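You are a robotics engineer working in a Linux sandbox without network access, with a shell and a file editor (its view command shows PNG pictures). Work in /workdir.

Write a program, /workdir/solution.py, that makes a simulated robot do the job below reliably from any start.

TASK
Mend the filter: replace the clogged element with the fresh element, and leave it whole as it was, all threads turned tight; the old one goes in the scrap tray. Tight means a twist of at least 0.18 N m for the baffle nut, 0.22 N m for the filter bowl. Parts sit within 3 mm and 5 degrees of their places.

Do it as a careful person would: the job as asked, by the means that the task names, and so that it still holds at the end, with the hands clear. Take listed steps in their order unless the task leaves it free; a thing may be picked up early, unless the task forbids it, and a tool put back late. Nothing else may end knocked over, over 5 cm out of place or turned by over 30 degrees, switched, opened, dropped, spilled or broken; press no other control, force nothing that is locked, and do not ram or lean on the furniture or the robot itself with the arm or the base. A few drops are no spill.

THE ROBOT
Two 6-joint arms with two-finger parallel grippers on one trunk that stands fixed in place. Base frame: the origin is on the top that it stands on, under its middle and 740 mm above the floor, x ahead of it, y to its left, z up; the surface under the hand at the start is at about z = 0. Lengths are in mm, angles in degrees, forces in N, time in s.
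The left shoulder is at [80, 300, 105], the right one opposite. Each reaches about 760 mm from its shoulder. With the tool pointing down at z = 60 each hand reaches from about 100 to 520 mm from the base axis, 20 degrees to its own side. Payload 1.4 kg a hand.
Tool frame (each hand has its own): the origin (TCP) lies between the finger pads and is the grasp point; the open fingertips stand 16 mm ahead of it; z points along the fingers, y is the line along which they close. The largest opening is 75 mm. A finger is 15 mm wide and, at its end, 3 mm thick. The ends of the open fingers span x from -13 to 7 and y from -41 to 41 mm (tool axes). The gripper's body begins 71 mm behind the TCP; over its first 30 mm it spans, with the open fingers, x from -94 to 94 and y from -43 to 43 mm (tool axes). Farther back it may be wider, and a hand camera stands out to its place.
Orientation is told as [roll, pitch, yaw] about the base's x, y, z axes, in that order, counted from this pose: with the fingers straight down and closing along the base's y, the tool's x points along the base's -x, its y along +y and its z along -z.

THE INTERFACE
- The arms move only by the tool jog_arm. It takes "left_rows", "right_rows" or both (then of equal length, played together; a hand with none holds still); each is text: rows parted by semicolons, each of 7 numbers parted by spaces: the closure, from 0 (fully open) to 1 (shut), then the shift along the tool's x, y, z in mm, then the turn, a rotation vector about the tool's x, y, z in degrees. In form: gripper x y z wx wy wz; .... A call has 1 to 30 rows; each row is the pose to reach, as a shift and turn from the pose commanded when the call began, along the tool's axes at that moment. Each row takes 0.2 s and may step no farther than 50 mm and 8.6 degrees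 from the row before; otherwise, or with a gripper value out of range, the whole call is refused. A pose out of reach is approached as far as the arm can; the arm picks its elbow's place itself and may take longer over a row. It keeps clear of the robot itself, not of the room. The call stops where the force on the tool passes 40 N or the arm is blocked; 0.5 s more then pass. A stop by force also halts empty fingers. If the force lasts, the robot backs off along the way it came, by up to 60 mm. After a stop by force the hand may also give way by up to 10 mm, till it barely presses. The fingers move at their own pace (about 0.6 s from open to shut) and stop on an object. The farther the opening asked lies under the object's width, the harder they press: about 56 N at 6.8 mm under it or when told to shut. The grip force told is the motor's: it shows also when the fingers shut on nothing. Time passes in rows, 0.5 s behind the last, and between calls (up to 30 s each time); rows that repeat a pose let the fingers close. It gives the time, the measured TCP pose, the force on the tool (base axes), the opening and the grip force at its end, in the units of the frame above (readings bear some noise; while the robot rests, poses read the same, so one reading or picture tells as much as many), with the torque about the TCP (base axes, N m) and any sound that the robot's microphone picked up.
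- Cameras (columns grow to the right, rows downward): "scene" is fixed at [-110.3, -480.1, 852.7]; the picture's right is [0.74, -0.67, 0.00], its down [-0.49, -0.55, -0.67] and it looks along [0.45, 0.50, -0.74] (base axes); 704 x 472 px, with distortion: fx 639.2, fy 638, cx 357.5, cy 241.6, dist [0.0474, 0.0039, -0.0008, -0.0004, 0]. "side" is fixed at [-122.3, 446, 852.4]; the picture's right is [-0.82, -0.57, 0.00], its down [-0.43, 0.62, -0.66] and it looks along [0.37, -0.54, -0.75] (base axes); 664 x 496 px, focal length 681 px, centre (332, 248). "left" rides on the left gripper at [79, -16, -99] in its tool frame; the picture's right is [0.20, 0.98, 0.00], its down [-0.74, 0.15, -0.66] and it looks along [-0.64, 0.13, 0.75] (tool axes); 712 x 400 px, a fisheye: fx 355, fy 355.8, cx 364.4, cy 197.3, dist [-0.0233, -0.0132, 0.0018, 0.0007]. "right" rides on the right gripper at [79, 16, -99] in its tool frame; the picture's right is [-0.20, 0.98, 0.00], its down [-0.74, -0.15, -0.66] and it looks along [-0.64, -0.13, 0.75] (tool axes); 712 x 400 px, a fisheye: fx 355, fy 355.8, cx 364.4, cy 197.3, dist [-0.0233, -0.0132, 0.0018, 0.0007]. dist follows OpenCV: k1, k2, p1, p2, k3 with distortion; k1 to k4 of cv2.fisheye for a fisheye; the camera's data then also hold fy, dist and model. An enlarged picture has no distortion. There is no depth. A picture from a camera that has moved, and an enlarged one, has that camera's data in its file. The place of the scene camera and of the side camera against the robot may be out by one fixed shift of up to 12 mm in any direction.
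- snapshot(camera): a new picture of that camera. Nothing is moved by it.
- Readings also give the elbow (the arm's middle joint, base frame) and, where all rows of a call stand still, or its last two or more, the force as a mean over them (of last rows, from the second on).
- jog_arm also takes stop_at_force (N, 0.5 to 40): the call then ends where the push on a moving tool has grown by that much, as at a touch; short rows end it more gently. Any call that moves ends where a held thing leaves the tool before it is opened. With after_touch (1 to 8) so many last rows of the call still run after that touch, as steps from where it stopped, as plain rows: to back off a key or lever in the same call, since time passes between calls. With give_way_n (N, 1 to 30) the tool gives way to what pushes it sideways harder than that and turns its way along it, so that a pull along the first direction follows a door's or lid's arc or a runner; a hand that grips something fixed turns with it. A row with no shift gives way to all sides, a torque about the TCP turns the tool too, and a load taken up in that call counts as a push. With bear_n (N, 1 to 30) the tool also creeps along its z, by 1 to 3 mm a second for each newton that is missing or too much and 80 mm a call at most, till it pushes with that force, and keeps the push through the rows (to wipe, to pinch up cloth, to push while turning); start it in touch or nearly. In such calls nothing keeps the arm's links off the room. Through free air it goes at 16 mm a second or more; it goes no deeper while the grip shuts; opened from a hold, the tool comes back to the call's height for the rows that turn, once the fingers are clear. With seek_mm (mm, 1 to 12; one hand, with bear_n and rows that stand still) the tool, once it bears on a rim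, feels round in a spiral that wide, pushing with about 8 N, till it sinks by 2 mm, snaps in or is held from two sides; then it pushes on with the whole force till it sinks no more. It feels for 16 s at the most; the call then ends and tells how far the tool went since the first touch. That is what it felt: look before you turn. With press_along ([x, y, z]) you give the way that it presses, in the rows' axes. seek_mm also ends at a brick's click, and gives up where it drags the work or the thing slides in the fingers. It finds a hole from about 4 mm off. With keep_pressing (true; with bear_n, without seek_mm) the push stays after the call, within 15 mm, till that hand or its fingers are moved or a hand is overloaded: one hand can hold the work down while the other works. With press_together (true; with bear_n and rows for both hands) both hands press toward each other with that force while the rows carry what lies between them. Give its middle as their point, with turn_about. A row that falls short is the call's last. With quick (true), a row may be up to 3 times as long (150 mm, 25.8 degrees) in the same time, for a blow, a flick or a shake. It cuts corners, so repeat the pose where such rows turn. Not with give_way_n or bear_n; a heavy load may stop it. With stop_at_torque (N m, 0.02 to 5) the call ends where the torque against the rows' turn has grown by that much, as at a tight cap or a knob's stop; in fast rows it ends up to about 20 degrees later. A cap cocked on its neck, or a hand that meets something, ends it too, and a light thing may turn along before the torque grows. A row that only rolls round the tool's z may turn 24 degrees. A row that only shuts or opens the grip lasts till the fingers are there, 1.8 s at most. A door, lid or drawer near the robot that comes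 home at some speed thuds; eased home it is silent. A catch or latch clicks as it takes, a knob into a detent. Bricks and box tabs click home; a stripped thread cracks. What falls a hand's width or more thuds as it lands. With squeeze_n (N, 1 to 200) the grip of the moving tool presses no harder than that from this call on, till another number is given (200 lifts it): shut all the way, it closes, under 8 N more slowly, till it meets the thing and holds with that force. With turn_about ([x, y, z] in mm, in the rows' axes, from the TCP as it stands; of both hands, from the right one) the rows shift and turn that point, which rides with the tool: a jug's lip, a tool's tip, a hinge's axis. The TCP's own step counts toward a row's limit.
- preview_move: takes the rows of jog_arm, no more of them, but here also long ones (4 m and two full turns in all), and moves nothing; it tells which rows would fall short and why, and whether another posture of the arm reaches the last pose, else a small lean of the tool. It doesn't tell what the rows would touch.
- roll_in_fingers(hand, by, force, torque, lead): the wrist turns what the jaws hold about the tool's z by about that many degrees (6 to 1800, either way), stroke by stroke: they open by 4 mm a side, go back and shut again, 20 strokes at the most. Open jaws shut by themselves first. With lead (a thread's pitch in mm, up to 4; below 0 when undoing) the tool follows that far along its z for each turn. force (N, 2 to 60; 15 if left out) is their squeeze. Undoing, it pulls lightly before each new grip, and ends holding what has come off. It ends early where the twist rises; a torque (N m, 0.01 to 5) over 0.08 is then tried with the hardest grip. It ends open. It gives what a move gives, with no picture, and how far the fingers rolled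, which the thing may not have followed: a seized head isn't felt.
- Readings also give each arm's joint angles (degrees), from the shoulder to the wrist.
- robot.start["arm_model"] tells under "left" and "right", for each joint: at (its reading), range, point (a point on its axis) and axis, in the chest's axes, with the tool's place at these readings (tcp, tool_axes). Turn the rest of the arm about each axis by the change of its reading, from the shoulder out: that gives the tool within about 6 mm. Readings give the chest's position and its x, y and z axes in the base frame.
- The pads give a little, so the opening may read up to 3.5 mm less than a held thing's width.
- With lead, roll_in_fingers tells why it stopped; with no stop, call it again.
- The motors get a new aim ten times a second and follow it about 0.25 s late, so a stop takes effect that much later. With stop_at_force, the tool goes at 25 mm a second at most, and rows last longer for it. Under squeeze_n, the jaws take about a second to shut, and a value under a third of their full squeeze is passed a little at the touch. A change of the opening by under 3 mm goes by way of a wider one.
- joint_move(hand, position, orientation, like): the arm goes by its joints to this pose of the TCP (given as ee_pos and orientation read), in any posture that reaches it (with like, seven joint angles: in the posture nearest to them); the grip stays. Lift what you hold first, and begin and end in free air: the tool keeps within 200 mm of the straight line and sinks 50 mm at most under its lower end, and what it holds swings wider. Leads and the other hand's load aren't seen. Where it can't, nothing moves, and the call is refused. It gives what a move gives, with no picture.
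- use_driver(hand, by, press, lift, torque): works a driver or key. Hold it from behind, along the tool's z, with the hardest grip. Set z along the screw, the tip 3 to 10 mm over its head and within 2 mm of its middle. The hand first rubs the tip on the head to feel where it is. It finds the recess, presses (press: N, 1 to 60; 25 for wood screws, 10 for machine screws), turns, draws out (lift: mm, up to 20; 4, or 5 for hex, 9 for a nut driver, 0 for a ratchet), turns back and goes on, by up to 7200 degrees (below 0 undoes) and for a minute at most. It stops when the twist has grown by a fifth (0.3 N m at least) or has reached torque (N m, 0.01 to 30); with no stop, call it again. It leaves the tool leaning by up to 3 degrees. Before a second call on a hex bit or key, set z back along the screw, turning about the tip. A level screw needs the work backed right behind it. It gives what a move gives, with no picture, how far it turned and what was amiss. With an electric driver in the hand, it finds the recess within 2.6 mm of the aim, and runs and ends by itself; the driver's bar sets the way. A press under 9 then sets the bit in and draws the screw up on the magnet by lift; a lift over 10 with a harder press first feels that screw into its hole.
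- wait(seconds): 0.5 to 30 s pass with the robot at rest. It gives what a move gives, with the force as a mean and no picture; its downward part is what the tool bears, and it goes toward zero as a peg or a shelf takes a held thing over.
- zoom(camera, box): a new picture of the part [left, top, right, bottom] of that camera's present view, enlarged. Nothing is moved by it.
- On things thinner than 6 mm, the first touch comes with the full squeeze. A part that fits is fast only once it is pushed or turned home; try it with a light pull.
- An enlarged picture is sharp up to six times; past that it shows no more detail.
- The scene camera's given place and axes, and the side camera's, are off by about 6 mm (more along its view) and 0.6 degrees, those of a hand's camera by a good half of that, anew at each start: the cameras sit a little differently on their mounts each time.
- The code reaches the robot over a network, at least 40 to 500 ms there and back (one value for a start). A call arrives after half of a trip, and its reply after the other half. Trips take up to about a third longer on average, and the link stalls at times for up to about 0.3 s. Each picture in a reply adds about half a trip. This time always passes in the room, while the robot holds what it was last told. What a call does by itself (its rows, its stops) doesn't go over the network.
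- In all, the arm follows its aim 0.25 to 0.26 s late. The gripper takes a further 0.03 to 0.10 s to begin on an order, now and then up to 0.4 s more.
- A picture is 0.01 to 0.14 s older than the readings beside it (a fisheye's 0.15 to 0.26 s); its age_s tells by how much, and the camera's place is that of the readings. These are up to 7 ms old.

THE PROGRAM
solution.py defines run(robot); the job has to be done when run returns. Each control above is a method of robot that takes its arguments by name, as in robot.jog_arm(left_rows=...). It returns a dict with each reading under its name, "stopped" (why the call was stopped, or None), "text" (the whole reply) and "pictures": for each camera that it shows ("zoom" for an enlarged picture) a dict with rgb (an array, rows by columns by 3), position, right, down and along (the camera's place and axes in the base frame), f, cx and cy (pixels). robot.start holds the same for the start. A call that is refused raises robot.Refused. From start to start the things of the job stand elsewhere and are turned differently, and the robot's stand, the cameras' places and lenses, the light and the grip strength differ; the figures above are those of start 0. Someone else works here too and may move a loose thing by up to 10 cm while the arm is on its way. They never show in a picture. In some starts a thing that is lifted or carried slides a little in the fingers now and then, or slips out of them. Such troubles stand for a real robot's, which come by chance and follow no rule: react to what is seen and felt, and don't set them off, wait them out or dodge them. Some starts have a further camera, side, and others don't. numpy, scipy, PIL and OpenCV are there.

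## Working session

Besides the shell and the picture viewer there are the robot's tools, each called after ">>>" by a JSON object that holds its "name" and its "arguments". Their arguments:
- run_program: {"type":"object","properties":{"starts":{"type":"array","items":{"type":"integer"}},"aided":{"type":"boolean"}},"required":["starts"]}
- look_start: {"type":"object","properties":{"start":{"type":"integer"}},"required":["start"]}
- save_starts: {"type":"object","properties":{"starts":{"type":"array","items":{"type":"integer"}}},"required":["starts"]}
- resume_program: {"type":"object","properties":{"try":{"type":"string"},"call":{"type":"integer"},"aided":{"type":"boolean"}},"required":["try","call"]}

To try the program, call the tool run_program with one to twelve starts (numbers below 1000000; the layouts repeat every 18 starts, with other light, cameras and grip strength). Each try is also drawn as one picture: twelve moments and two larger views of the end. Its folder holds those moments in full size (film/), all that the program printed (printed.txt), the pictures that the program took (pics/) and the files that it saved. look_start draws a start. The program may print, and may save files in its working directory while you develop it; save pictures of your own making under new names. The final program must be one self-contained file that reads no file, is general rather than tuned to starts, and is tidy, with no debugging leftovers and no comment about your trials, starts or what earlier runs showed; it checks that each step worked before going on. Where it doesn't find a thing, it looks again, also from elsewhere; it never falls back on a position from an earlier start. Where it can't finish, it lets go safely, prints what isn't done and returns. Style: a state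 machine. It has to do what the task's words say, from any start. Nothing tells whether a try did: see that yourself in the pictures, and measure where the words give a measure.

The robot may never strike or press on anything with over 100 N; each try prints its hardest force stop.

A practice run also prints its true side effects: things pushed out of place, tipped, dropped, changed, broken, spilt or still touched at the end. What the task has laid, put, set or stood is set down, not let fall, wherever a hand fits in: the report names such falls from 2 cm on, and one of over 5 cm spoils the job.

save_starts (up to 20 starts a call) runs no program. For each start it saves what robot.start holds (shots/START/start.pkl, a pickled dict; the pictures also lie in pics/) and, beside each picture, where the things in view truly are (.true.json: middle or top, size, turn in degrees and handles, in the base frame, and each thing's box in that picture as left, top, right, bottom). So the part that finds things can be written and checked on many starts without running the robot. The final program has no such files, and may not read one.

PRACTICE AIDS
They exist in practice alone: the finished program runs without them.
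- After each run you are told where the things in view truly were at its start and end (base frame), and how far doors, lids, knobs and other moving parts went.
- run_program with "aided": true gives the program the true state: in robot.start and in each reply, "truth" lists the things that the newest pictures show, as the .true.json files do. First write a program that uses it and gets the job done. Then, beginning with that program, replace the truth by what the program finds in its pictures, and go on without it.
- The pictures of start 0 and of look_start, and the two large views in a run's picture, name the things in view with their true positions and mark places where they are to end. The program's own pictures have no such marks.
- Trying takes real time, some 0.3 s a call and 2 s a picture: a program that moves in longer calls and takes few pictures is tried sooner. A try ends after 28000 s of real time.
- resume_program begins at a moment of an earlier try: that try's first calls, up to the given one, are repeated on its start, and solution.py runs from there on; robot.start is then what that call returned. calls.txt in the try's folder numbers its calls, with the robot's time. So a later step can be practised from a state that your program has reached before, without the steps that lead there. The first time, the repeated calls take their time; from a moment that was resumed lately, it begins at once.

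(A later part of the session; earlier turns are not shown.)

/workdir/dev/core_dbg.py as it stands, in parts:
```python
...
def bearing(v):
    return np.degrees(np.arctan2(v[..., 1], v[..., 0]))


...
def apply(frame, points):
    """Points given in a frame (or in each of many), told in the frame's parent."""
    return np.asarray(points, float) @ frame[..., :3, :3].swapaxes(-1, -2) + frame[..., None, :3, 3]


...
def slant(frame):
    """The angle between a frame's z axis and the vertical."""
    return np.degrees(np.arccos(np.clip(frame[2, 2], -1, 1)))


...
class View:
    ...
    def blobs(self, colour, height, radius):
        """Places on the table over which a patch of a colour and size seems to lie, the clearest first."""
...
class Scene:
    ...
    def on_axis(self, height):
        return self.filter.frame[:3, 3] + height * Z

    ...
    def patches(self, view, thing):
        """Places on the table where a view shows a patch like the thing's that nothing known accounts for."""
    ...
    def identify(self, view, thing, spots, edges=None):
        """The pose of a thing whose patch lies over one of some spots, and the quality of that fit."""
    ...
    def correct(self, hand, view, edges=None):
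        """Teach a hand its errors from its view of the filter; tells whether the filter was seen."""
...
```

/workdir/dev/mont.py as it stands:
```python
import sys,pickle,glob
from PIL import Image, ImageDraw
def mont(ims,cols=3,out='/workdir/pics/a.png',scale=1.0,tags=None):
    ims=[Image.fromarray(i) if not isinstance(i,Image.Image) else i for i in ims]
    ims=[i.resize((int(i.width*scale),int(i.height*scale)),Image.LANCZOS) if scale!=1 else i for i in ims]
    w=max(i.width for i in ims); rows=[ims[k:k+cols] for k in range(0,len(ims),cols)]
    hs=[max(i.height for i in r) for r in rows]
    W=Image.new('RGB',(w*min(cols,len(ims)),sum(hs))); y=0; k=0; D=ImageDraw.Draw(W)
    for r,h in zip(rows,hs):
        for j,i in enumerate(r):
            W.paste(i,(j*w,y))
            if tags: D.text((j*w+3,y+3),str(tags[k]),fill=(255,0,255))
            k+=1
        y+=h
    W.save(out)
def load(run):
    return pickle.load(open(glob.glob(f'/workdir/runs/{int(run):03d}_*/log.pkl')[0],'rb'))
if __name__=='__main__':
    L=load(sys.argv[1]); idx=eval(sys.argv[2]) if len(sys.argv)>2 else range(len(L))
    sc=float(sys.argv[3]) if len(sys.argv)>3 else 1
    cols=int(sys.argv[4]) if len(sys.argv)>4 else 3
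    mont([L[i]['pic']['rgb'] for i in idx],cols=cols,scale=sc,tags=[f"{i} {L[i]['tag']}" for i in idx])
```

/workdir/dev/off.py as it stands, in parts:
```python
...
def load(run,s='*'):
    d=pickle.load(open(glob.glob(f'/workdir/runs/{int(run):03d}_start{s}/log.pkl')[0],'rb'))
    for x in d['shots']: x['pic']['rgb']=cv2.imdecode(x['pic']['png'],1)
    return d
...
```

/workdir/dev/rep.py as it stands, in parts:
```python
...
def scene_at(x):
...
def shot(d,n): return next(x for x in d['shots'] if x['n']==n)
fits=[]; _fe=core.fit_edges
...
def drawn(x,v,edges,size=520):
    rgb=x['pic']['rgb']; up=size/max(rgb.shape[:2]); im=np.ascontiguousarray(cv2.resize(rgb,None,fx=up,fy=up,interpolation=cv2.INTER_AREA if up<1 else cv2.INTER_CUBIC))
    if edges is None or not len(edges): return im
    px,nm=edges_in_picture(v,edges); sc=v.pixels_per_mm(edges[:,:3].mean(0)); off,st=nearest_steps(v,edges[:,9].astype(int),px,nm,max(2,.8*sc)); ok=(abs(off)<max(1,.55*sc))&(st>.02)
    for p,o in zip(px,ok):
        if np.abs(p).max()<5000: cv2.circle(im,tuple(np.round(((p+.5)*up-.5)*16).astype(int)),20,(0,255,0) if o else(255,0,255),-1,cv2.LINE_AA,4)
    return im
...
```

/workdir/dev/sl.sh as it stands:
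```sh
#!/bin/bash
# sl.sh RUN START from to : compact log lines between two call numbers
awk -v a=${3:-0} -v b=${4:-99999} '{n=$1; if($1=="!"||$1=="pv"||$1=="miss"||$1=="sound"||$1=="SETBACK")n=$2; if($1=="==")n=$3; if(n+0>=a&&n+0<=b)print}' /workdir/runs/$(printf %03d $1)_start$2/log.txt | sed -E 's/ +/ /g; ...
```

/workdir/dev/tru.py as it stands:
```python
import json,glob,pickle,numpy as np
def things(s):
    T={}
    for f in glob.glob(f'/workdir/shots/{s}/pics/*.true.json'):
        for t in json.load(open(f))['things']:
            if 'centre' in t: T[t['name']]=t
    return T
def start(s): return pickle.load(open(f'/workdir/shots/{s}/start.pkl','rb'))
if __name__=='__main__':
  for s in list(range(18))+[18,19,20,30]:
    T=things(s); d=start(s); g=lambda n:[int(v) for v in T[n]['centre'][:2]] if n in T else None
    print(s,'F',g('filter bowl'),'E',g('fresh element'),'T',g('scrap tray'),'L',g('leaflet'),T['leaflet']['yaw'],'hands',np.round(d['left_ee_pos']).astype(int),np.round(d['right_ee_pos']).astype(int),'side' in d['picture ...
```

```bash
cd /workdir/dev; ./sl.sh 30 55 0 999 170 | awk '$1>60 || $1=="==" || $1=="SETBACK" || $1=="!" || $1=="pv" || $1=="miss" || $1=="sound"' | grep -v " turn " | head -120
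```

```text
== SURVEY 0 cpu 0
== REMOVE_BOWL 58 cpu 35
64 130s approach right tilt 0 aside -88 merit 11 rank 0
65 130s correct True R[2.5 -3.9 162.8] y-49 l3 w75.1 F[-2 -1 -1] Mz-0.01 d [0.4 -2.6 -0.3 -0. -0.3 -0.2] q0.82 n84
68 136s correct True R[-1.7 -0.5 87.7] y-48 l0 w75.1 F[0 0 0] Mz-0.02 d [-1.4 -0.8 -0.3 -0. 0. 0.1] q0.87 n103
69 138s grip bowl R[-0. -0.4 86.2] y-48 l0 w54.8 F[-2 -1 0] Mz-0.03 hold [0.3 0.2 36.2] 0 -0
73 150s grip bowl R[-0.1 0.2 87.8] y-47 l0 w54.8 F[0 0 -1] Mz0.01 hold [-0.2 -0. 36.8] 0 0
78 160s grip bowl R[0.4 -0.3 90.1] y-48 l0 w54.2 F[1 1 0] Mz0.06 hold [0.6 -0.1 38.2] 0 0
82 170s grip bowl R[-0.3 0.6 92. ] y-48 l0 w54.0 F[1 1 1] Mz0.00 hold [-0.6 -0.2 39.1] -0 0
87 180s grip bowl R[0.4 0.1 93. ] y-48 l0 w54.8 F[4 2 3] Mz-0.04 hold [0.2 -0.2 39.1] 0 0
91 189s grip bowl R[-0.2 -0.3 93.3] y-48 l0 w54.5 F[-3 0 0] Mz0.05 hold [0.1 -0.1 38.5] 0 0
94 196s comes_up bowl False R[1.4 0.3 95.3] y127 l0 w54.7 F[2 1 1] Mz-0.06
97 200s correct True R[-2.3 -0.5 95.7] y-48 l0 w74.7 F[2 1 1] Mz0.03 d [0.1 -0.8 -0.2 -0.1 0. 0.1] q0.86 n102
99 204s grip bowl R[0.2 -0.5 95.3] y-48 l0 w54.6 F[-2 -1 0] Mz0.03 hold [0.5 -0. 39.5] 0 0
101 209s comes_up bowl True R[1.4 0.4 104.5] y127 l0 w54.6 F[0 0 -1] Mz0.01
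102 211s lift bowl R[-0.9 -0.6 156. ] y127 l2 w54.6 F[1 -1 -1] Mz0.00
103 211s gauge bowl True R[-0.9 -0.6 156. ] y127 l2 w54.6 F[1 -1 -1] Mz0.00 hold [0.7 0. 38.9] 0 0 q0.94 n113 me [-0.7 -1.5 165.6] t3 true [-4. -1. 164.] t2
 ! 106 stopped in row 23 (right hand): the held thing left the tool
 sound 106 ['heard: thud']
 miss 106 approach [1.5 0.1 42.6 0.1 -1.8 0.4] ['heard', 'stopped in row 23 (right hand)']
106 219s approach !
SETBACK 106 the filter bowl has slipped out of the fingers
108 222s lift R[6.5 -180.3 159.4] y0 l3 w74.6 F[0 0 0] Mz0.02
108 222s let_go R[6.5 -180.3 159.4] y0 l3 w74.6 F[0 0 0] Mz0.02
111 227s spot bowl True q0.83 n106 me [100.6 -134. 28.3] t91 true [99. -131. 29.] t92
111 227s find bowl 
== REMOVE_BOWL 111 cpu 44
== REMOVE_NUT 111 cpu 44
115 240s approach right tilt 0 aside -88 merit 12 rank 0
116 240s correct True R[1. -0.6 156. ] y-49 l3 w50.4 F[1 0 1] Mz-0.01 d [0.3 -0.3 -0.1 -0.1 -0.1 -0.3] q0.87 n125
119 245s correct True R[-1.5 -0.3 113.8] y-48 l0 w50.4 F[-1 0 0] Mz-0.05 d [-0.5 -0.4 0.4 0.2 -0.3 0. ] q0.90 n115
120 248s grip nut R[-0.9 -0.3 111.5] y-48 l0 w25.0 F[0 -1 0] Mz-0.01 hold [-0.3 0. 21.5] 0 -0
124 260s grip nut R[-0.9 -0.1 113.4] y-48 l0 w25.1 F[1 1 0] Mz-0.03 hold [-0.5 0. 22.9] -0 -0
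129 271s grip nut R[-0.2 -0.4 114.7] y-48 l0 w24.8 F[-1 0 0] Mz-0.04 hold [0.2 0.1 23.7] 0 -0
133 280s grip nut R[-2.5 2. 114.6] y-48 l0 w24.5 F[-5 -2 0] Mz-0.02 hold [-3.1 0.1 23.1] -0 -0
137 290s grip nut R[-1. 0.2 114.8] y-48 l0 w23.6 F[0 0 0] Mz-0.03 hold [-0.8 -0. 22.8] 0 0
141 300s grip nut R[-1.5 1.1 114.7] y-48 l0 w24.3 F[-2 0 1] Mz0.00 hold [-1.8 0.1 22.2] -0 -0
145 307s correct True R[-1.1 0. 116.5] y-48 l0 w49.9 F[0 0 0] Mz0.01 d [-0.4 -0.2 0.4 0.1 -0.3 -0. ] q0.89 n117
146 310s grip nut R[-1.3 0. 116.9] y-48 l0 w24.6 F[0 1 0] Mz0.03 hold [-0.9 -0.1 24. ] 0 0
150 320s grip nut R[-1.4 0.6 115.8] y-48 l0 w24.7 F[-1 0 0] Mz-0.01 hold [-1.4 0.2 22.3] -0 -0
154 329s grip nut R[-1.3 0.6 116.5] y-48 l0 w24.9 F[2 2 2] Mz0.00 hold [-1.4 0. 22.6] -0 -0
158 339s grip nut R[-1.1 0.3 116.9] y-48 l0 w25.1 F[0 0 0] Mz0.03 hold [-1. 0. 22.5] 0 -0
162 348s grip nut R[-1. 0.3 118.9] y-48 l0 w25.0 F[1 1 1] Mz0.01 hold [-0.9 0.1 24. ] -0 -0
166 358s grip nut R[-0.5 -0.6 117.5] y-48 l0 w24.0 F[0 0 0] Mz-0.03 hold [0.1 0.1 22.2] -0 -0
169 365s comes_up nut False R[2.2 -0.9 119. ] y127 l1 w23.3 F[2 1 0] Mz0.03
172 369s correct True R[-2. 1.9 117.7] y-48 l0 w50.6 F[0 1 0] Mz-0.02 d [-0.3 0.1 0.4 0.1 -0.1 0. ] q0.92 n122
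174 373s grip nut R[-1. -0.2 119.1] y-48 l0 w23.7 F[1 1 0] Mz-0.04 hold [-0.5 -0. 23.3] -0 0
176 378s comes_up nut True R[2. -0.9 130.1] y127 l0 w23.6 F[0 0 -1] Mz0.00
179 384s approach right tilt -0 aside 0 merit 27 rank 0
180 384s gauge nut True R[-146.2 31.4 63.4] y72 l0 w23.6 F[0 1 0] Mz-0.04 hold [-1.2 -0.1 22.9] -1 0 q0.98 n49 me [-145.9 32.7 49.5] t1 true [-148. 29. 48.] t0
184 393s lower nut 1.8 R[-145.5 29.9 24.7] y71 l0 w23.6 F[0 0 4] Mz0.03
186 396s lift R[-145.6 28.1 67.7] y72 l1 w50.7 F[0 0 0] Mz0.02
186 396s let_go nut R[-145.6 28.1 67.7] y72 l1 w50.7 F[0 0 0] Mz0.02
187 396s look_at nut True R[-145.6 28.1 67.7] y72 l1 w50.7 F[0 0 0] Mz0.02 q0.95 n56 me [-145.1 30.5 10.2] t0 true [-147. 26. 9.] t0
== SCRAP_CLOGGED 187 cpu 51
191 404s approach right tilt 14 aside 0 merit 8 rank 0
192 404s correct True R[-6.5 -1.5 127.1] y40 l14 w54.7 F[0 0 0] Mz-0.01 d [-1.7 1.1 -0.9 0.2 0.4 0.2] q0.87 n104
195 409s correct True R[-0.1 -1.9 82. ] y40 l14 w54.7 F[0 0 1] Mz0.03 d [0.9 -0.4 -0.3 -0.1 0.1 -0. ] q0.89 n95
196 413s grip clogged R[-0.2 -1. 80.1] y39 l14 w28.8 F[0 0 0] Mz0.02 hold [-0.8 0.1 30.1] 14 -0
197 415s lift clogged R[-1. -2.8 136.1] y39 l14 w28.7 F[0 0 -1] Mz0.01
198 415s gauge clogged True R[-1. -2.8 136.1] y39 l14 w28.7 F[0 0 -1] Mz0.01 hold [1.7 -0.1 34.5] 10 0 q0.72 n71 me [-1.7 -3.3 121.5] t3 true [-1. -2. 120.] t1
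199 417s lift clogged R[-0.6 -2.7 145.2] y39 l14 w28.7 F[1 -1 -1] Mz0.01
200 417s gauge clogged True R[-0.6 -2.7 145.2] y39 l14 w28.7 F[1 -1 -1] Mz0.01 hold [1.7 -0.3 34.5] 10 1 q0.75 n73 me [-1.3 -3. 130.6] t4 true [0. -1. 129.] t0
203 424s approach right tilt 10 aside 0 merit 26 rank 0
204 424s gauge clogged True R[-22.9 -241.1 72.9] y-18 l10 w28.7 F[1 1 0] Mz-0.01 hold [1.8 -0.3 34.4] 10 1 q0.80 n78 me [-24.5 -240.3 58.5] t0 true [-22. -238. 58.] t3
206 430s lower clogged 0.7 R[-24.5 -240.2 35.1] y-17 l10 w28.7 F[0 0 6] Mz-0.01
208 434s lift R[-25.8 -240.5 80.7] y-17 l10 w55.1 F[0 -1 0] Mz-0.03
208 434s let_go clogged R[-25.8 -240.5 80.7] y-17 l10 w55.1 F[0 -1 0] Mz-0.03
209 434s look_at clogged True R[-25.8 -240.5 80.7] y-17 l10 w55.1 F[0 -1 0] Mz-0.03 q0.89 n89 me [-26. -240.4 18.8] t0 true [-25. -237. 20.] t0
212 438s approach right tilt 14 aside 0 merit 9 rank 0
213 438s look_at clogged True R[-26.7 -239.4 80. ] y-18 l14 w55.1 F[-1 0 1] Mz0.05 q0.90 n90 me [-25.8 -239.8 18.9] t0 true [-25. -237. 20.] t0
217 446s grip clogged R[-27.8 -238.7 29.1] y-18 l14 w28.6 F[1 0 1] Mz0.04 hold [-2.3 0.1 30.2] 14 -0
218 448s lift clogged R[-28.1 -238.5 65.7] y-18 l14 w28.6 F[1 0 -1] Mz-0.01
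219 448s gauge clogged True R[-28.1 -238.5 65.7] y-18 l14 w28.6 F[1 0 -1] Mz-0.01 hold [-1.9 0. 29.6] 14 0 q0.79 n79 me [-26.4 -239.1 56.1] t0 true [-25. -237. 57.] t1
224 459s approach right tilt 14 aside 0 merit 6 rank 0
225 459s look_at tray True R[7.6 224.4 95.1] y61 l14 w28.6 F[0 -2 0] Mz-0.01 q0.99 n69 me [9.2 222.4 3. ] t0 true [10. 220. 13.] t0
226 459s gauge clogged True R[7.6 224.4 95.1] y61 l14 w28.6 F[0 -2 0] Mz-0.01 hold [0.8 -0.3 34.5] 10 0 q0.61 n59 me [7.6 224.8 80.6] t5 true [10. 226. 74.] t0
230 469s lower clogged 6.9 R[9.1 223.3 45.4] y61 l10 w28.6 F[0 2 6] Mz0.00
232 472s lift R[11.6 222.5 82.5] y61 l12 w54.8 F[1 0 -1] Mz-0.03
232 472s let_go clogged R[11.6 222.5 82.5] y61 l12 w54.8 F[1 0 -1] Mz-0.03
233 472s look_at clogged True R[11.6 222.5 82.5] y61 l12 w54.8 F[1 0 -1] Mz-0.03 q0.94 n94 me [9.7 225.8 27.6] t0 true [9. 223. 24.] t0
== FIT_FRESH 233 cpu 62
236 481s approach right tilt 0 aside 70 merit 4 rank 0
237 481s spot fresh False q0.07 n3 me None true [183. -27. 20.] t0
238 481s spot fresh False q0.25 n10 me None true [183. -27. 20.] t0
241 493s spot fresh False q0.77 n24 me None true [183. -27. 20.] t0
244 500s spot fresh True q0.35 n35 me [258.1 -131.2 15. ] t90 true [183. -27. 20.] t0
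244 500s find fresh 
244 500s look_at fresh False R[-19.6 -163.8 145.2] y61 l0 w54.8 F[-1 0 -1] Mz0.02 q0.35 n35 me [258.1 -131.2 15. ] t90 true [183. -27. 20.] t0
244 500s approach !
SETBACK 244 no hand can get there
== FIT_FRESH 244 cpu 78
244 500s approach !
SETBACK 244 no hand can get there
== FIT_FRESH 244 cpu 79
244 500s approach !
SETBACK 244 no hand can get there
== FIT_FRESH 244 cpu 79
244 500s approach !
SETBACK 244 no hand can get there
== FIT_FRESH 244 cpu 79
244 500s approach !
SETBACK 244 no hand can get there
== FIT_FRESH 244 cpu 79
244 500s approach !
SETBACK 244 no hand can get there
END 246 509.7 Tue Dec 22 03:35:29 2026 Tue Dec 22 03:49:11 2026
```

View /workdir/runs/030_start55/film.png

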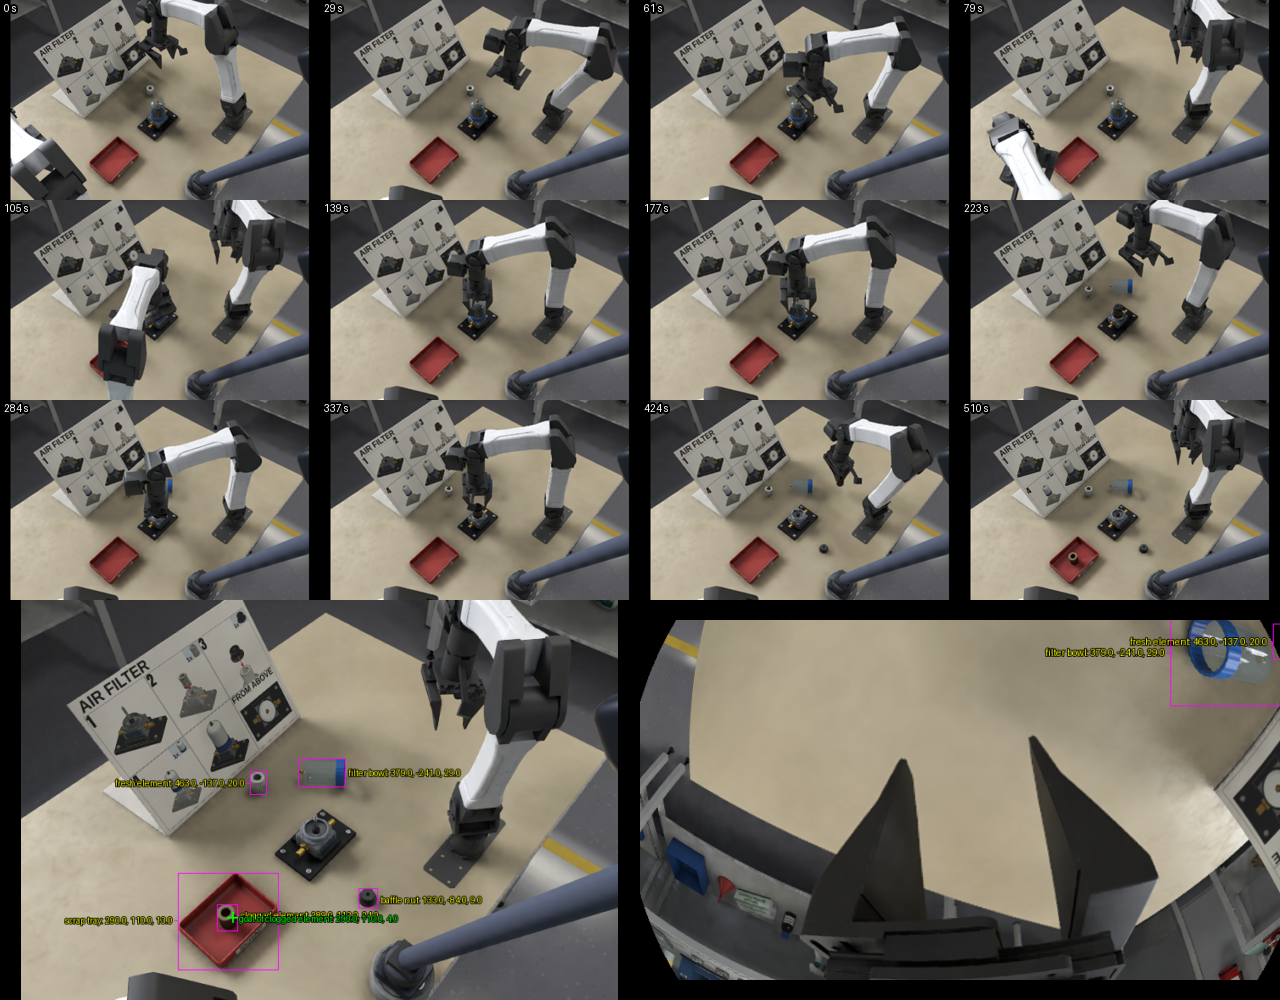

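```bash
cd /workdir/dev; ./sl.sh 30 71 205 300 200 | grep -v " turn " | head -70; echo; ./sl.sh 30 67 0 110 170 | head -50; echo; ./sl.sh 30 69 0 150 170 | head -80
```

```text
207 386s correct True L[-1.7 2.5 83.3] y-60 l14 w55.0 F[1 -2 0] Mz0.00 d [-0.2 0.9 0.1 0. -0.1 -0. ] q0.93 n63
208 389s grip clogged L[-1.9 1.4 84.7] y-60 l15 w29.5 F[-1 0 0] Mz-0.03 hold [-2.2 -0.1 34.7] 15 0
209 391s lift clogged L[-2. 1.6 145.5] y-60 l15 w29.5 F[0 2 -1] Mz-0.03
210 391s gauge clogged True L[-2. 1.6 145.5] y-60 l15 w29.5 F[0 2 -1] Mz-0.03 hold [-0.7 0.2 33.3] 11 -1 q0.84 n83 me [-1.2 0.2 132.3] t4 true [-1. 0. 132.] t1
213 397s approach left tilt 11 aside 0 merit 6 rank 0
214 397s look_at tray True L[0.8 218.3 96.3] y-34 l11 w29.5 F[0 0 0] Mz-0.02 q0.69 n48 me [3.7 223.8 0.4] t0 true [10. 220. 13.] t0
215 397s gauge clogged True L[0.8 218.3 96.3] y-34 l11 w29.5 F[0 0 0] Mz-0.02 hold [-0.8 0.3 33.3] 11 -1 q0.76 n75 me [1.3 217.6 82.9] t0 true [9. 214. 80.] t3
219 406s lower clogged 3.0 L[3.5 224. 40.4] y-34 l11 w29.5 F[1 0 5] Mz-0.05
221 408s lift L[1.8 225. 83.1] y-34 l11 w55.5 F[0 0 -1] Mz0.00
221 408s let_go clogged L[1.8 225. 83.1] y-34 l11 w55.5 F[0 0 -1] Mz0.00
222 408s look_at clogged True L[1.8 225. 83.1] y-34 l11 w55.5 F[0 0 -1] Mz0.00 q0.84 n84 me [4.7 223.6 26.3] t0 true [12. 221. 24.] t0
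== FIT_FRESH 222 cpu 56
 pv 224 row 18: the arm would meet the robot's body; short by 5.0 mm and 0.0 degrees; another posture of the arm reaches the last pose)
 pv 225 row 19: the arm would meet the robot's body; short by 6.0 mm and 0.0 degrees; another posture of the arm reaches the last pose)
 pv 226 row 18: the arm would meet the robot's body; short by 5.0 mm and 0.0 degrees; another posture of the arm reaches the last pose)
 pv 227 row 18: the arm would meet the robot's body; short by 5.0 mm and 0.0 degrees; another posture of the arm reaches the last pose)
 pv 228 row 20: the arm would meet the robot's body; short by 5.0 mm and 0.0 degrees; another posture of the arm reaches the last pose)
 pv 229 row 19: the arm would meet the robot's body; short by 6.0 mm and 0.0 degrees; another posture of the arm reaches the last pose)
 pv 230 row 19: the arm would meet the robot's body; short by 6.0 mm and 0.0 degrees; another posture of the arm reaches the last pose)
 pv 231 row 20: the arm would meet the robot's body; short by 5.0 mm and 0.0 degrees; another posture of the arm reaches the last pose)
 pv 232 row 22: the arm would meet the robot's body; short by 6.0 mm and 0.0 degrees; another posture of the arm reaches the last pose)
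 pv 233 row 20: the arm would meet the robot's body; short by 5.0 mm and 0.0 degrees; another posture of the arm reaches the last pose)
 pv 234 row 20: the arm would meet the robot's body; short by 5.0 mm and 0.0 degrees; another posture of the arm reaches the last pose)
 pv 235 row 21: the arm would meet the robot's body; short by 5.0 mm and 0.0 degrees; another posture of the arm reaches the last pose)
 pv 236 row 21: the arm would meet the robot's body; short by 5.0 mm and 0.0 degrees; another posture of the arm reaches the last pose)
 pv 237 row 22: the arm would meet the robot's body; short by 6.0 mm and 0.0 degrees; another posture of the arm reaches the last pose)
 pv 238 row 22: the arm would meet the robot's body; short by 6.0 mm and 0.0 degrees; another posture of the arm reaches the last pose)
 pv 239 row 23: the arm would meet the robot's body; short by 6.0 mm and 0.0 degrees; another posture of the arm reaches the last pose)
 pv 240 row 22: the arm would meet the robot's body; short by 5.0 mm and 0.0 degrees; another posture of the arm reaches the last pose)
 pv 241 row 22: the arm would meet the robot's body; short by 5.0 mm and 0.0 degrees; another posture of the arm reaches the last pose)
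 pv 242 row 24: the arm would meet the robot's body; short by 6.0 mm and 0.0 degrees; another posture of the arm reaches the last pose)
 pv 243 row 24: the arm would meet the robot's body; short by 6.0 mm and 0.0 degrees; another posture of the arm reaches the last pose)
 pv 244 row 23: the arm would meet the robot's body; short by 6.0 mm and 0.0 degrees; another posture of the arm reaches the last pose)
 pv 245 row 23: the arm would meet the robot's body; short by 6.0 mm and 0.0 degrees; another posture of the arm reaches the last pose)
 pv 246 row 25: the arm would meet the robot's body; short by 6.0 mm and 0.0 degrees; another posture of the arm reaches the last pose)
 pv 247 row 25: the arm would meet the robot's body; short by 6.0 mm and 0.0 degrees; another posture of the arm reaches the last pose)
 pv 249 row 14: the arm would meet the other arm; short by 5.0 mm and 1.0 degrees; no clear posture reaches the last pose from here; it does with the tool tur
 pv 250 row 15: the arm would meet the other arm; short by 12.0 mm and 0.0 degrees; no clear posture reaches the last pose from here; it does with the tool tu
 pv 251 row 14: the arm would meet the other arm; short by 5.0 mm and 1.0 degrees; no clear posture reaches the last pose from here; it does with the tool tur
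 pv 252 row 14: the arm would meet the other arm; short by 5.0 mm and 1.0 degrees; no clear posture reaches the last pose from here; it does with the tool tur
 pv 253 row 16: the arm would meet the other arm; short by 12.0 mm and 0.0 degrees; no clear posture reaches the last pose from here; it does with the tool tu
 pv 254 row 15: the arm would meet the other arm; short by 12.0 mm and 0.0 degrees; no clear posture reaches the last pose from here; it does with the tool tu
 pv 255 row 15: the arm would meet the other arm; short by 12.0 mm and 0.0 degrees; no clear posture reaches the last pose from here; it does with the tool tu
 pv 256 row 16: the arm would meet the other arm; short by 5.0 mm and 1.0 degrees; no clear posture reaches the last pose from here; it does with the tool tur
 pv 257 row 18: the arm would meet the other arm; short by 12.0 mm and 0.0 degrees; no clear posture reaches the last pose from here; it does with the tool tu
 pv 258 row 16: the arm would meet the other arm; short by 12.0 mm and 0.0 degrees; no clear posture reaches the last pose from here; it does with the tool tu
 pv 259 row 16: the arm would meet the other arm; short by 12.0 mm and 0.0 degrees; no clear posture reaches the last pose from here; it does with the tool tu
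 pv 260 row 17: the arm would meet the other arm; short by 12.0 mm and 0.0 degrees; no clear posture reaches the last pose from here; it does with the tool tu
 pv 261 row 17: the arm would meet the other arm; short by 14.0 mm and 0.0 degrees; no clear posture reaches the last pose from here; it does with the tool tu
 pv 262 row 18: the arm would meet the other arm; short by 12.0 mm and 0.0 degrees; no clear posture reaches the last pose from here; it does with the tool tu
 pv 263 row 18: the arm would meet the other arm; short by 12.0 mm and 0.0 degrees; no clear posture reaches the last pose from here; it does with the tool tu
 pv 264 row 19: the arm would meet the other arm; short by 17.0 mm and 1.0 degrees; no clear posture reaches the last pose from here; it does with the tool tu
 pv 265 row 18: the arm would meet the other arm; short by 13.0 mm and 0.0 degrees; no clear posture reaches the last pose from here; it does with the tool tu
 pv 266 row 18: the arm would meet the other arm; short by 13.0 mm and 0.0 degrees; no clear posture reaches the last pose from here; it does with the tool tu
 pv 267 row 20: the arm would meet the other arm; short by 18.0 mm and 0.0 degrees; no clear posture reaches the last pose from here; it does with the tool tu
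 pv 268 row 20: the arm would meet the other arm; short by 18.0 mm and 0.0 degrees; no clear posture reaches the last pose from here; it does with the tool tu
 pv 269 row 19: the arm would meet the other arm; short by 17.0 mm and 1.0 degrees; no clear posture reaches the last pose from here; it does with the tool tu
 pv 270 row 19: the arm would meet the other arm; short by 17.0 mm and 1.0 degrees; no clear posture reaches the last pose from here; it does with the tool tu
 pv 271 row 21: the arm would meet the other arm; short by 15.0 mm and 1.0 degrees; no clear posture reaches the last pose from here; it does with the tool tu
 pv 272 row 21: the arm would meet the other arm; short by 15.0 mm and 1.0 degrees; no clear posture reaches the last pose from here; it does with the tool tu
 pv 273 row 1: the arm would meet the robot's body; short by 17.0 mm and 3.0 degrees; no clear posture reaches the last pose from here; it does with the tool 
 pv 274 row 1: the arm would meet the other arm; short by 16.0 mm and 3.0 degrees; no clear posture reaches the last pose from here; it does with the tool tur
274 408s approach !
SETBACK 274 no hand can get there
== FIT_FRESH 274 cpu 65
 pv 276 row 18: the arm would meet the robot's body; short by 5.0 mm and 0.0 degrees; another posture of the arm reaches the last pose)
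 pv 277 row 19: the arm would meet the robot's body; short by 6.0 mm and 0.0 degrees; another posture of the arm reaches the last pose)
 pv 278 row 18: the arm would meet the robot's body; short by 5.0 mm and 0.0 degrees; another posture of the arm reaches the last pose)
 pv 279 row 18: the arm would meet the robot's body; short by 5.0 mm and 0.0 degrees; another posture of the arm reaches the last pose)
 pv 280 row 20: the arm would meet the robot's body; short by 5.0 mm and 0.0 degrees; another posture of the arm reaches the last pose)

== SURVEY 0 cpu 0
13 27s find_fingers True [77.4 14.1 -98.2]
15 27s spot filter True q0.84 n157 me [0. 0. 0.] t0 true None
15 27s correct True R[-28. -169.8 149.2] y100 l1 w75.1 F[0 0 0] Mz0.01 d [-1.9 -1.2 2.5 0.4 -0.7 -0. ] q0.90 n155
15 27s spot tray False q0.45 n33 me None true [10. 220. 13.] t0
15 27s spot fresh True q0.32 n32 me [-116. 34.9 20. ] t0 true [-117. 30. 20.] t0
18 40s correct True R[-28.1 -169.5 144.5] y61 l1 w75.1 F[0 0 0] Mz-0.01 d [-0.4 -0. -0.6 0. -0.2 0.1] q0.86 n84
18 40s spot tray False me None true [10. 220. 13.] t0
21 44s correct True R[-28.8 -169.9 142.4] y15 l0 w75.1 F[-1 0 -1] Mz0.00 d [-0.5 -0.9 -1.1 -0.1 -0.1 0.1] q0.90 n95
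21 44s spot tray False q0.59 n22 me None true [10. 220. 13.] t0
24 50s correct True R[-90.5 -80.5 149.1] y39 l1 w75.1 F[0 -1 0] Mz0.01 d [6. 0.6 -0.6 -0.8 0.1 -0.1] q0.81 n88
27 55s correct True R[-82.8 -24.3 148.2] y-10 l1 w75.1 F[0 0 0] Mz0.01 d [0.7 -0.3 -2.7 -0.4 -0.1 -0.1] q0.95 n139
30 60s correct True R[-37.1 -71.5 148.8] y89 l1 w75.1 F[1 0 -1] Mz-0.05 d [-1.3 2.8 -1.1 0.4 0. 0.1] q0.96 n136
41 77s find_fingers True [81.4 -15.5 -100.1]
43 77s correct False L[-25.9 395.7 145.1] y-100 l0 w75.1 F[0 0 0] Mz-0.02 d [0. 0. 0. 0. -0. 0.] q0.24 n44
43 77s spot tray False q0.48 n37 me None true [10. 220. 13.] t0
46 85s correct False L[-30.6 398.5 144.3] y-61 l1 w75.1 F[-1 0 -2] Mz-0.02 d [0. 0. 0. 0. -0. 0.] q0.00 n0
46 85s spot tray False q0.54 n37 me None true [10. 220. 13.] t0
49 90s correct True L[-6.4 382.8 158.5] y-14 l4 w75.1 F[-1 0 -1] Mz0.00 d [19.2 -12.5 13.1 -2.3 -2.7 0.7] q0.86 n63
49 90s spot tray True q0.90 n72 me [27.1 212.2 0. ] t0 true [10. 220. 13.] t0
52 99s correct False L[-59. 114.6 150.7] y-61 l2 w75.1 F[0 1 1] Mz0.02 d [0. 0. 0. 0. 0. 0.] q0.31 n30
55 104s correct False L[-7.1 83.8 150.7] y-111 l4 w75.1 F[-1 2 0] Mz-0.02 d [0. 0. 0. 0. -0. 0.] q0.22 n24
58 110s correct False L[-67.6 51.8 147. ] y-12 l4 w75.1 F[1 -1 1] Mz-0.05 d [0. 0. 0. -0. -0. -0.] q0.47 n43
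SETBACK 58 the left hand does not see the filter
== SURVEY 58 cpu 38
74 136s find_fingers True [77.5 14.2 -98. ]
76 136s correct True R[-25.4 -167.2 146.6] y100 l0 w75.1 F[0 -1 1] Mz-0.03 d [-0.8 -0.1 1.7 0.4 0. 0. ] q0.87 n154
79 141s correct True R[-30.5 -169.2 145.8] y61 l0 w75.1 F[0 0 1] Mz0.01 d [-0. 0.7 0.4 0.1 -0.1 0.1] q0.86 n89
82 145s correct True R[-24.9 -169.5 144.8] y15 l0 w75.1 F[0 0 0] Mz0.03 d [0.6 -0.8 0.1 0.1 -0.1 -0. ] q0.85 n87
85 149s correct True R[-96.2 -81.9 148.6] y39 l0 w75.1 F[0 -1 -1] Mz0.01 d [0.4 -0.7 -0.2 -0.3 -0. -0. ] q0.85 n93
88 154s correct True R[-85.3 -26.4 149.3] y-10 l1 w75.1 F[0 0 0] Mz0.00 d [0.5 -1.3 -0.9 -0.4 -0. -0.2] q0.93 n125
91 159s correct True R[-36.6 -70.6 149.8] y89 l1 w75.1 F[0 1 0] Mz0.00 d [-0.9 1.4 -0.8 0.1 0.1 0. ] q0.99 n139
102 176s find_fingers True [81.3 -15.4 -100.3]
104 176s correct True L[-24.1 403.4 128.4] y-100 l2 w75.1 F[0 0 0] Mz-0.01 d [0.9 6.5 -17.4 -2.2 0.5 0.2] q0.79 n113
107 182s correct False L[-29.5 396.4 143.7] y-61 l1 w75.1 F[-1 0 -1] Mz-0.05 d [0. 0. 0. -0. -0. 0.]
110 186s correct True L[-27.4 396.8 146.4] y-15 l0 w75.1 F[0 0 0] Mz-0.02 d [-0.3 0.5 1.3 -0.1 0. 0. ] q0.94 n58
END 467 897.7 Tue Dec 22 03:35:29 2026 Tue Dec 22 03:58:24 2026

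== SURVEY 0 cpu 0
17 31s find_fingers True [77.3 18.2 -93.3]
19 31s spot filter True q0.81 n145 me [0. 0. 0.] t0 true None
19 31s correct True R[37.4 -225.9 147.3] y100 l1 w75.0 F[0 0 1] Mz-0.02 d [-1.3 -3.2 2.6 1. -0.5 0. ] q0.86 n148
19 31s spot tray True q0.78 n54 me [-0.1 228. 0. ] t0 true [10. 220. 13.] t0
19 31s spot fresh False q0.00 n0 me None true [-6. -127. 20.] t0
22 46s correct True R[33.3 -220.8 143.7] y61 l1 w75.0 F[-1 0 0] Mz0.00 d [-1.3 1.2 -2. 0.5 -0.4 0.1] q0.71 n76
22 46s spot fresh False q0.47 n22 me None true [-6. -127. 20.] t0
25 52s correct True R[40.7 -222.7 142.1] y15 l0 w75.0 F[-1 0 0] Mz0.01 d [2.1 1.1 -2.1 0.2 0.1 0.1] q0.87 n93
25 52s spot fresh False q0.00 n0 me None true [-6. -127. 20.] t0
28 58s correct True R[-67.6 -104.7 148.9] y56 l1 w75.0 F[-1 -2 0] Mz0.01 d [3.7 3. -0.2 -1. -0.8 -0.1] q0.82 n83
31 63s correct True R[-70.9 -46.1 149.7] y6 l1 w75.0 F[1 0 0] Mz0.01 d [1.1 -0.6 -0.9 -0.5 -0.1 0. ] q0.88 n123
34 68s correct True R[-14.3 -78.4 149. ] y106 l0 w75.0 F[0 1 0] Mz-0.02 d [-1.7 1.7 -0.5 0.1 0. 0.2] q0.96 n138
47 85s find_fingers True [85.9 -16. -102.9]
49 85s correct True L[12.2 347.2 150. ] y-95 l4 w74.9 F[1 0 0] Mz0.00 d [-26.1 5. 4.8 1.1 -3.3 5. ] q0.87 n132
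49 85s spot fresh False q0.00 n0 me None true [-6. -127. 20.] t0
52 95s correct True L[33.7 345.4 146.4] y-60 l1 w74.9 F[0 0 0] Mz-0.04 d [-2.6 2.2 0.2 0.2 -0.5 0.1] q0.74 n59
52 95s spot fresh False q0.52 n29 me None true [-6. -127. 20.] t0
55 102s correct True L[37.9 342.1 145.2] y-15 l0 w74.9 F[0 0 -1] Mz0.02 d [-0.1 0.3 1.1 0.2 0.1 -0.1] q0.93 n52
55 102s spot fresh False q0.11 n11 me None true [-6. -127. 20.] t0
58 112s correct True L[-55.7 112.5 142.7] y-65 l0 w74.9 F[0 1 0] Mz-0.01 d [-4.5 -6.4 -7.8 0.8 0. 0.2] q0.93 n87
61 116s correct True L[-1.5 84.3 147.5] y-116 l2 w74.9 F[-1 1 0] Mz-0.03 d [-1.6 -1.4 -1.8 0.2 0.1 -0.2] q0.90 n131
67 130s spot fresh False q0.00 n0 me None true [-6. -127. 20.] t0
70 134s spot fresh False q0.35 n11 me None true [-6. -127. 20.] t0
73 140s spot fresh False q0.33 n16 me None true [-6. -127. 20.] t0
78 150s spot fresh False q0.79 n11 me None true [-6. -127. 20.] t0
81 157s spot fresh False q0.33 n33 me None true [-6. -127. 20.] t0
84 162s spot fresh False q0.22 n22 me None true [-6. -127. 20.] t0
87 171s spot fresh False q0.51 n25 me None true [-6. -127. 20.] t0
88 171s spot fresh False q0.30 n19 me None true [-6. -127. 20.] t0
91 184s spot fresh False q0.22 n20 me None true [-6. -127. 20.] t0
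94 193s spot fresh False q0.02 n1 me None true [-6. -127. 20.] t0
97 203s spot fresh False q0.14 n14 me None true [-6. -127. 20.] t0
100 211s spot fresh False q0.05 n3 me None true [-6. -127. 20.] t0
105 225s spot fresh False me None true [-6. -127. 20.] t0
111 239s spot fresh False q0.40 n28 me None true [-6. -127. 20.] t0
114 249s find fresh !
SETBACK 114 the fresh element is not to be seen
== SURVEY 114 cpu 97
123 258s find_fingers True [77.2 18.1 -93.3]
125 258s correct True R[40.4 -222.2 146.9] y100 l1 w75.0 F[0 -1 1] Mz-0.05 d [0.4 -0.2 1.6 0.5 0.1 0. ] q0.76 n138
125 258s spot fresh False q0.90 n19 me None true [-6. -127. 20.] t0
128 267s correct True R[34.1 -221.6 144.8] y60 l1 w75.0 F[-1 0 0] Mz0.03 d [-0.9 0.9 0.3 0.2 0.1 0.1] q0.71 n67
128 267s spot fresh False q0.21 n13 me None true [-6. -127. 20.] t0
131 275s correct True R[38.6 -222.5 144.1] y15 l0 w75.0 F[0 1 0] Mz-0.01 d [0.5 0.5 0.2 0.1 -0.2 -0. ] q0.84 n89
131 275s spot fresh False q0.10 n6 me None true [-6. -127. 20.] t0
134 280s correct True R[-69.5 -108.9 148.5] y56 l1 w75.0 F[0 0 -2] Mz0.00 d [0.2 0. -0.3 -0.2 -0.2 0. ] q0.84 n92
137 284s correct True R[-72.9 -46.3 150.2] y6 l1 w75.0 F[0 -1 -1] Mz0.05 d [0.5 -0.7 -0.5 -0.3 -0.1 -0.1] q0.85 n116
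140 289s correct True R[-13.6 -78.3 148.8] y106 l0 w75.0 F[1 0 0] Mz-0.02 d [-0.9 1. -0.6 0.1 -0.1 0. ] q0.95 n141
END 523 1024.4 Tue Dec 22 03:36:52 2026 Tue Dec 22 04:02:14 2026
```

```bash
cd /workdir/dev; cat off.py | head -40; python3 - <<'E'
from rep import *
d=load('030',69)
print([(x['n'],x['cam'],x['stack'][-1]) for x in d['shots']][:50])
ims=[];tags=[]
for n in (19,22,25,67,87,88):
    x=shot(d,n); S,h,v=scene_at(x); ims.append(drawn(x,v,None,640)); tags.append(str(n))
mont(ims,cols=2,tags=tags)
E
```

```text
import sys,glob,pickle,time
from core import *
from tru import things,start
from mont import mont
np.set_printoptions(suppress=True,precision=1,linewidth=200)
def load(run,s='*'):
    d=pickle.load(open(glob.glob(f'/workdir/runs/{int(run):03d}_start{s}/log.pkl')[0],'rb'))
    for x in d['shots']: x['pic']['rgb']=cv2.imdecode(x['pic']['png'],1)
    return d
def view_of(x,gain=None):
    p=x['pic']; c=x['cam']
    fr=x['tools'][c]@x['mounts'][c] if c in('left','right') else camera_frame(p)
    return View(p,fr,colour_gain(p) if gain is None else gain)
def overlay(rgb,view,pts,col=(255,0,255),up=1):
    im=np.ascontiguousarray(cv2.resize(rgb,None,fx=up,fy=up,interpolation=cv2.INTER_CUBIC))
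    for p in view.project(np.asarray(pts)[:,:3]):
        if np.abs(p).max()<5000: cv2.circle(im,tuple(np.round(((p+.5)*up-.5)*16).astype(int)),20,col,-1,cv2.LINE_AA,4)
    return im
[(11, 'right', 'SURVEY'), (14, 'right', 'SURVEY'), (17, 'right', 'SURVEY'), (19, 'right', 'SURVEY'), (22, 'right', 'SURVEY'), (25, 'right', 'SURVEY'), (28, 'right', 'SURVEY'), (31, 'right', 'SURVEY'), (34, 'right', 'SURVEY'), (41, 'left', 'SURVEY'), (44, 'left', 'SURVEY'), (47, 'left', 'SURVEY'), (49, 'left', 'SURVEY'), (52, 'left', 'SURVEY'), (55, 'left', 'SURVEY'), (58, 'left', 'SURVEY'), (61, 'left', 'SURVEY'), (67, 'right', 'find'), (70, 'right', 'find'), (73, 'right', 'find'), (78, 'left', 'find'), (81, 'left', 'find'), (84, 'left', 'find'), (87, 'scene', 'find'), (88, 'side', 'find'), (91, 'left', 'find'), (94, 'left', 'find'), (97, 'left', 'find'), (100, 'left', 'find'), (105, 'right', 'find'), (111, 'left', 'find'), (117, 'right', 'SURVEY'), (120, 'right', 'SURVEY'), (123, 'right', 'SURVEY'), (125, 'right', 'SURVEY'), (128, 'right', 'SURVEY'), (131, 'right', 'SURVEY'), (134, 'right', 'SURVEY'), (137, 'right', 'SURVEY'), (140, 'right', 'SURVEY'), (145, 'left', 'SURVEY'), (148, 'left', 'SURVEY'), (151, 'left', 'SURVEY'), (153, 'left', 'SURVEY'), (156, 'left', 'SURVEY'), (159, 'left', 'SURVEY'), (162, 'left', 'SURVEY'), (165, 'left', 'SURVEY'), (171, 'right', 'find'), (174, 'right', 'find')]
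```

View /workdir/pics/a.png

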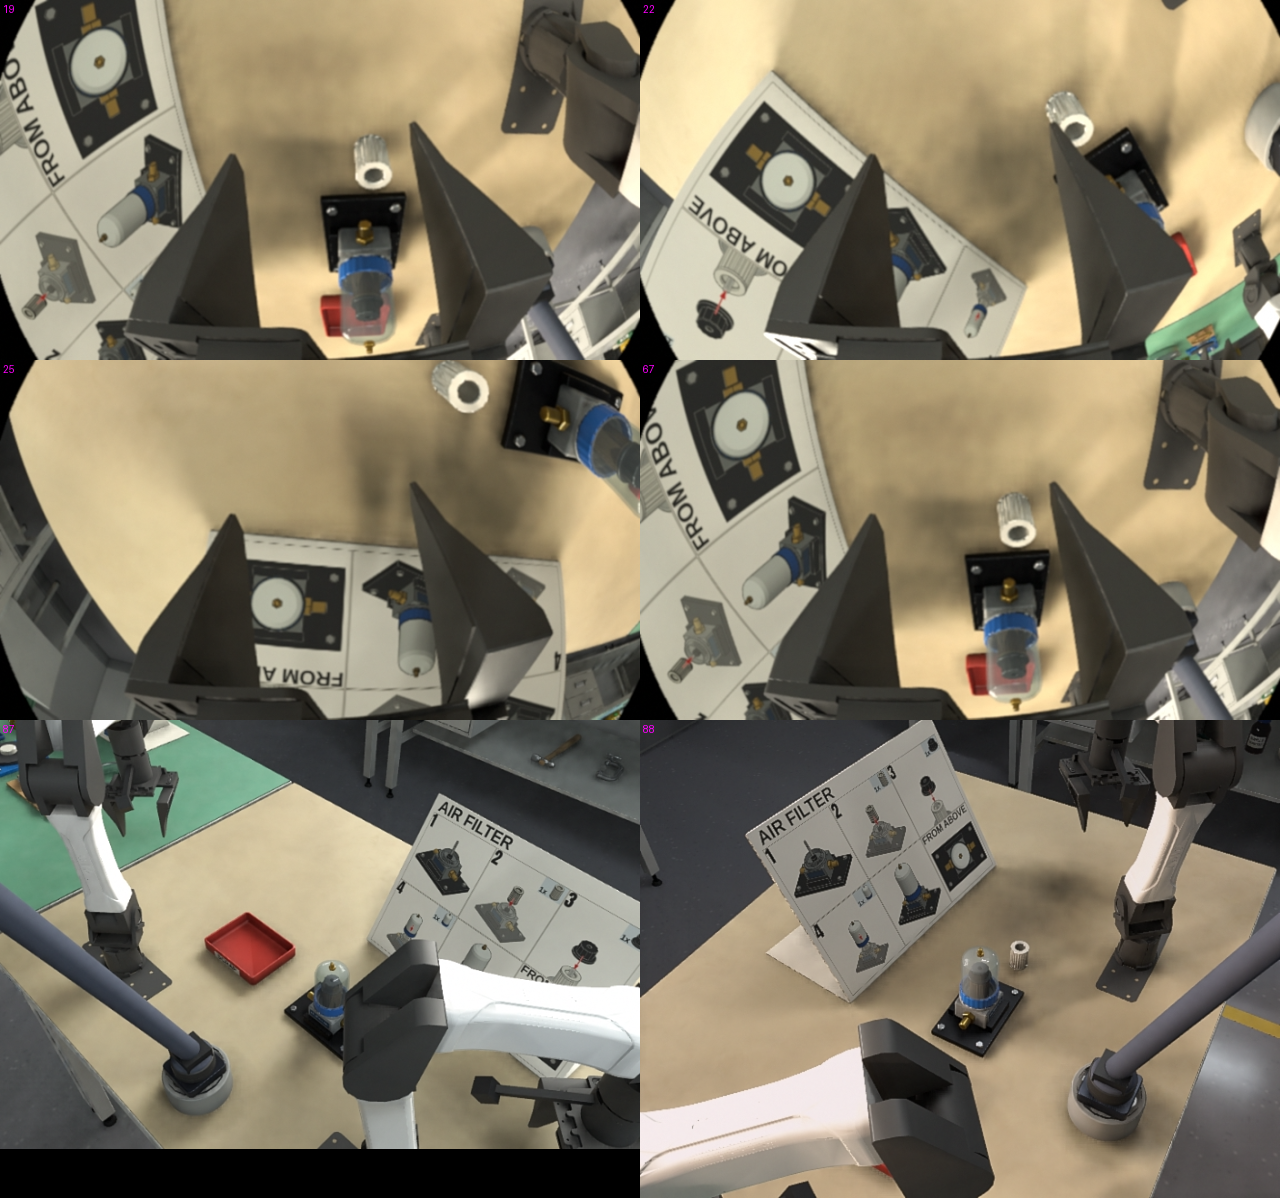

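```bash
cd /workdir/dev; cat > t31.py <<'E'
from rep import *
import sys
d=load(sys.argv[1],sys.argv[2]); ims=[];tags=[]
for n in eval(sys.argv[3]):
    x=shot(d,n); S,h,v=scene_at(x); th=getattr(S,sys.argv[4] if len(sys.argv)>4 else 'fresh'); th.frame=None
    if h and x['stack'][0]=='SURVEY' and S.filter.frame is not None: S.correct(h,v,whole_filter_edges)
    print(n,'true',x['truth'][th.name]['centre'],'gain',h and h.gain.round(2)*100,'filter',S.filter.frame is not None and S.on_axis(0),'leaflet',S.leaflet.frame[:3,3],bearing(S.leaflet.frame[:3,0]).round(),x['truth'].get('leaflet',{}).get('centre'))
    print('  blobs',v.blobs(*th.blob)[:8,:2].round().tolist()); P=S.patches(v,th); print('  patches',np.array(P)[:6,:2].tolist() if len(P) else P)
    del fits[:]; fr,q=S.identify(v,th,P[:4]); print('  ->',q,fr is not None and (apply(fr,[th.height/2*Z])[0],slant(fr)))
    print('  fits',[(apply(f.frame,[th.height/2*Z])[0].round().tolist(),round(slant(f.frame)),round(f.quality,2),f.count) for f,_ in fits if f.quality>.45])
    f,e=max(fits,key=lambda a:a[0].quality*a[0].count**.2) if fits else (None,None)
    ims.append(drawn(x,v,e,640)); tags.append(str(n)); ims.append(np.repeat((cv2.resize(v.stains[th.blob.colour],ims[-1].shape[1::-1])*255).astype(np.uint8)[...,None],3,2)); tags.append('')
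mont(ims,cols=2,tags=tags)
E
python3 t31.py 30 69 '[22,67,88]'
```

```text
22 true [224.0, -187.0, 20.0] gain [122. 112. 100.] filter [220.9 -60.2   0. ] leaflet [ 486.  -187.2    0. ] -5.0 [490.0, -196.0, 133.0]
  blobs [[493.0, 393.0], [199.0, -21.0], [205.0, -66.0], [559.0, -225.0], [433.0, 429.0], [484.0, 15.0], [463.0, -156.0], [505.0, -294.0]]
  patches [[493.0, 393.0], [433.0, 429.0], [193.0, 222.0], [16.0, 378.0], [10.0, 453.0], [229.0, -174.0]]
  -> 0.0 False
  fits [([190.0, 208.0, 21.0], 0, np.float64(0.62), 15), ([190.0, 208.0, 20.0], 0, np.float64(0.62), 15), ([190.0, 208.0, 21.0], 0, np.float64(0.62), 15), ([181.0, 229.0, 13.0], 90, np.float64(0.47), 22), ([183.0, 229.0, 14.0], 90, np.float64(0.52), 24), ([181.0, 229.0, 14.0], 90, np.float64(0.47), 22)]
67 true [224.0, -187.0, 20.0] gain [122. 112. 100.] filter [220.9 -60.2   0. ] leaflet [ 492.  -187.7    0. ] -2.0 [490.0, -196.0, 133.0]
  blobs [[199.0, 132.0], [37.0, 426.0], [238.0, -15.0], [-20.0, 96.0], [235.0, -57.0], [202.0, -60.0], [196.0, -15.0], [484.0, -282.0]]
  patches [[199.0, 132.0], [37.0, 426.0], [-20.0, 96.0], [187.0, 30.0], [238.0, 24.0], [-20.0, 159.0]]
  -> 0.0 False
  fits [([195.0, 131.0, 15.0], 90, np.float64(0.5), 24), ([195.0, 131.0, 15.0], 90, np.float64(0.5), 24), ([195.0, 131.0, 15.0], 90, np.float64(0.5), 24)]
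88 true [224.0, -187.0, 20.0] gain None filter [220.9 -60.2   0. ] leaflet [ 492.  -187.7    0. ] -2.0 [490.0, -196.0, 133.0]
  blobs [[-20.0, -147.0], [19.0, -60.0], [445.0, -369.0], [337.0, 57.0], [250.0, -54.0], [22.0, 39.0], [505.0, 327.0], [43.0, -12.0]]
  patches [[-20.0, -147.0], [19.0, -60.0], [337.0, 57.0], [505.0, 327.0], [391.0, -234.0], [397.0, -168.0]]
  -> 0.0 False
  fits []
```

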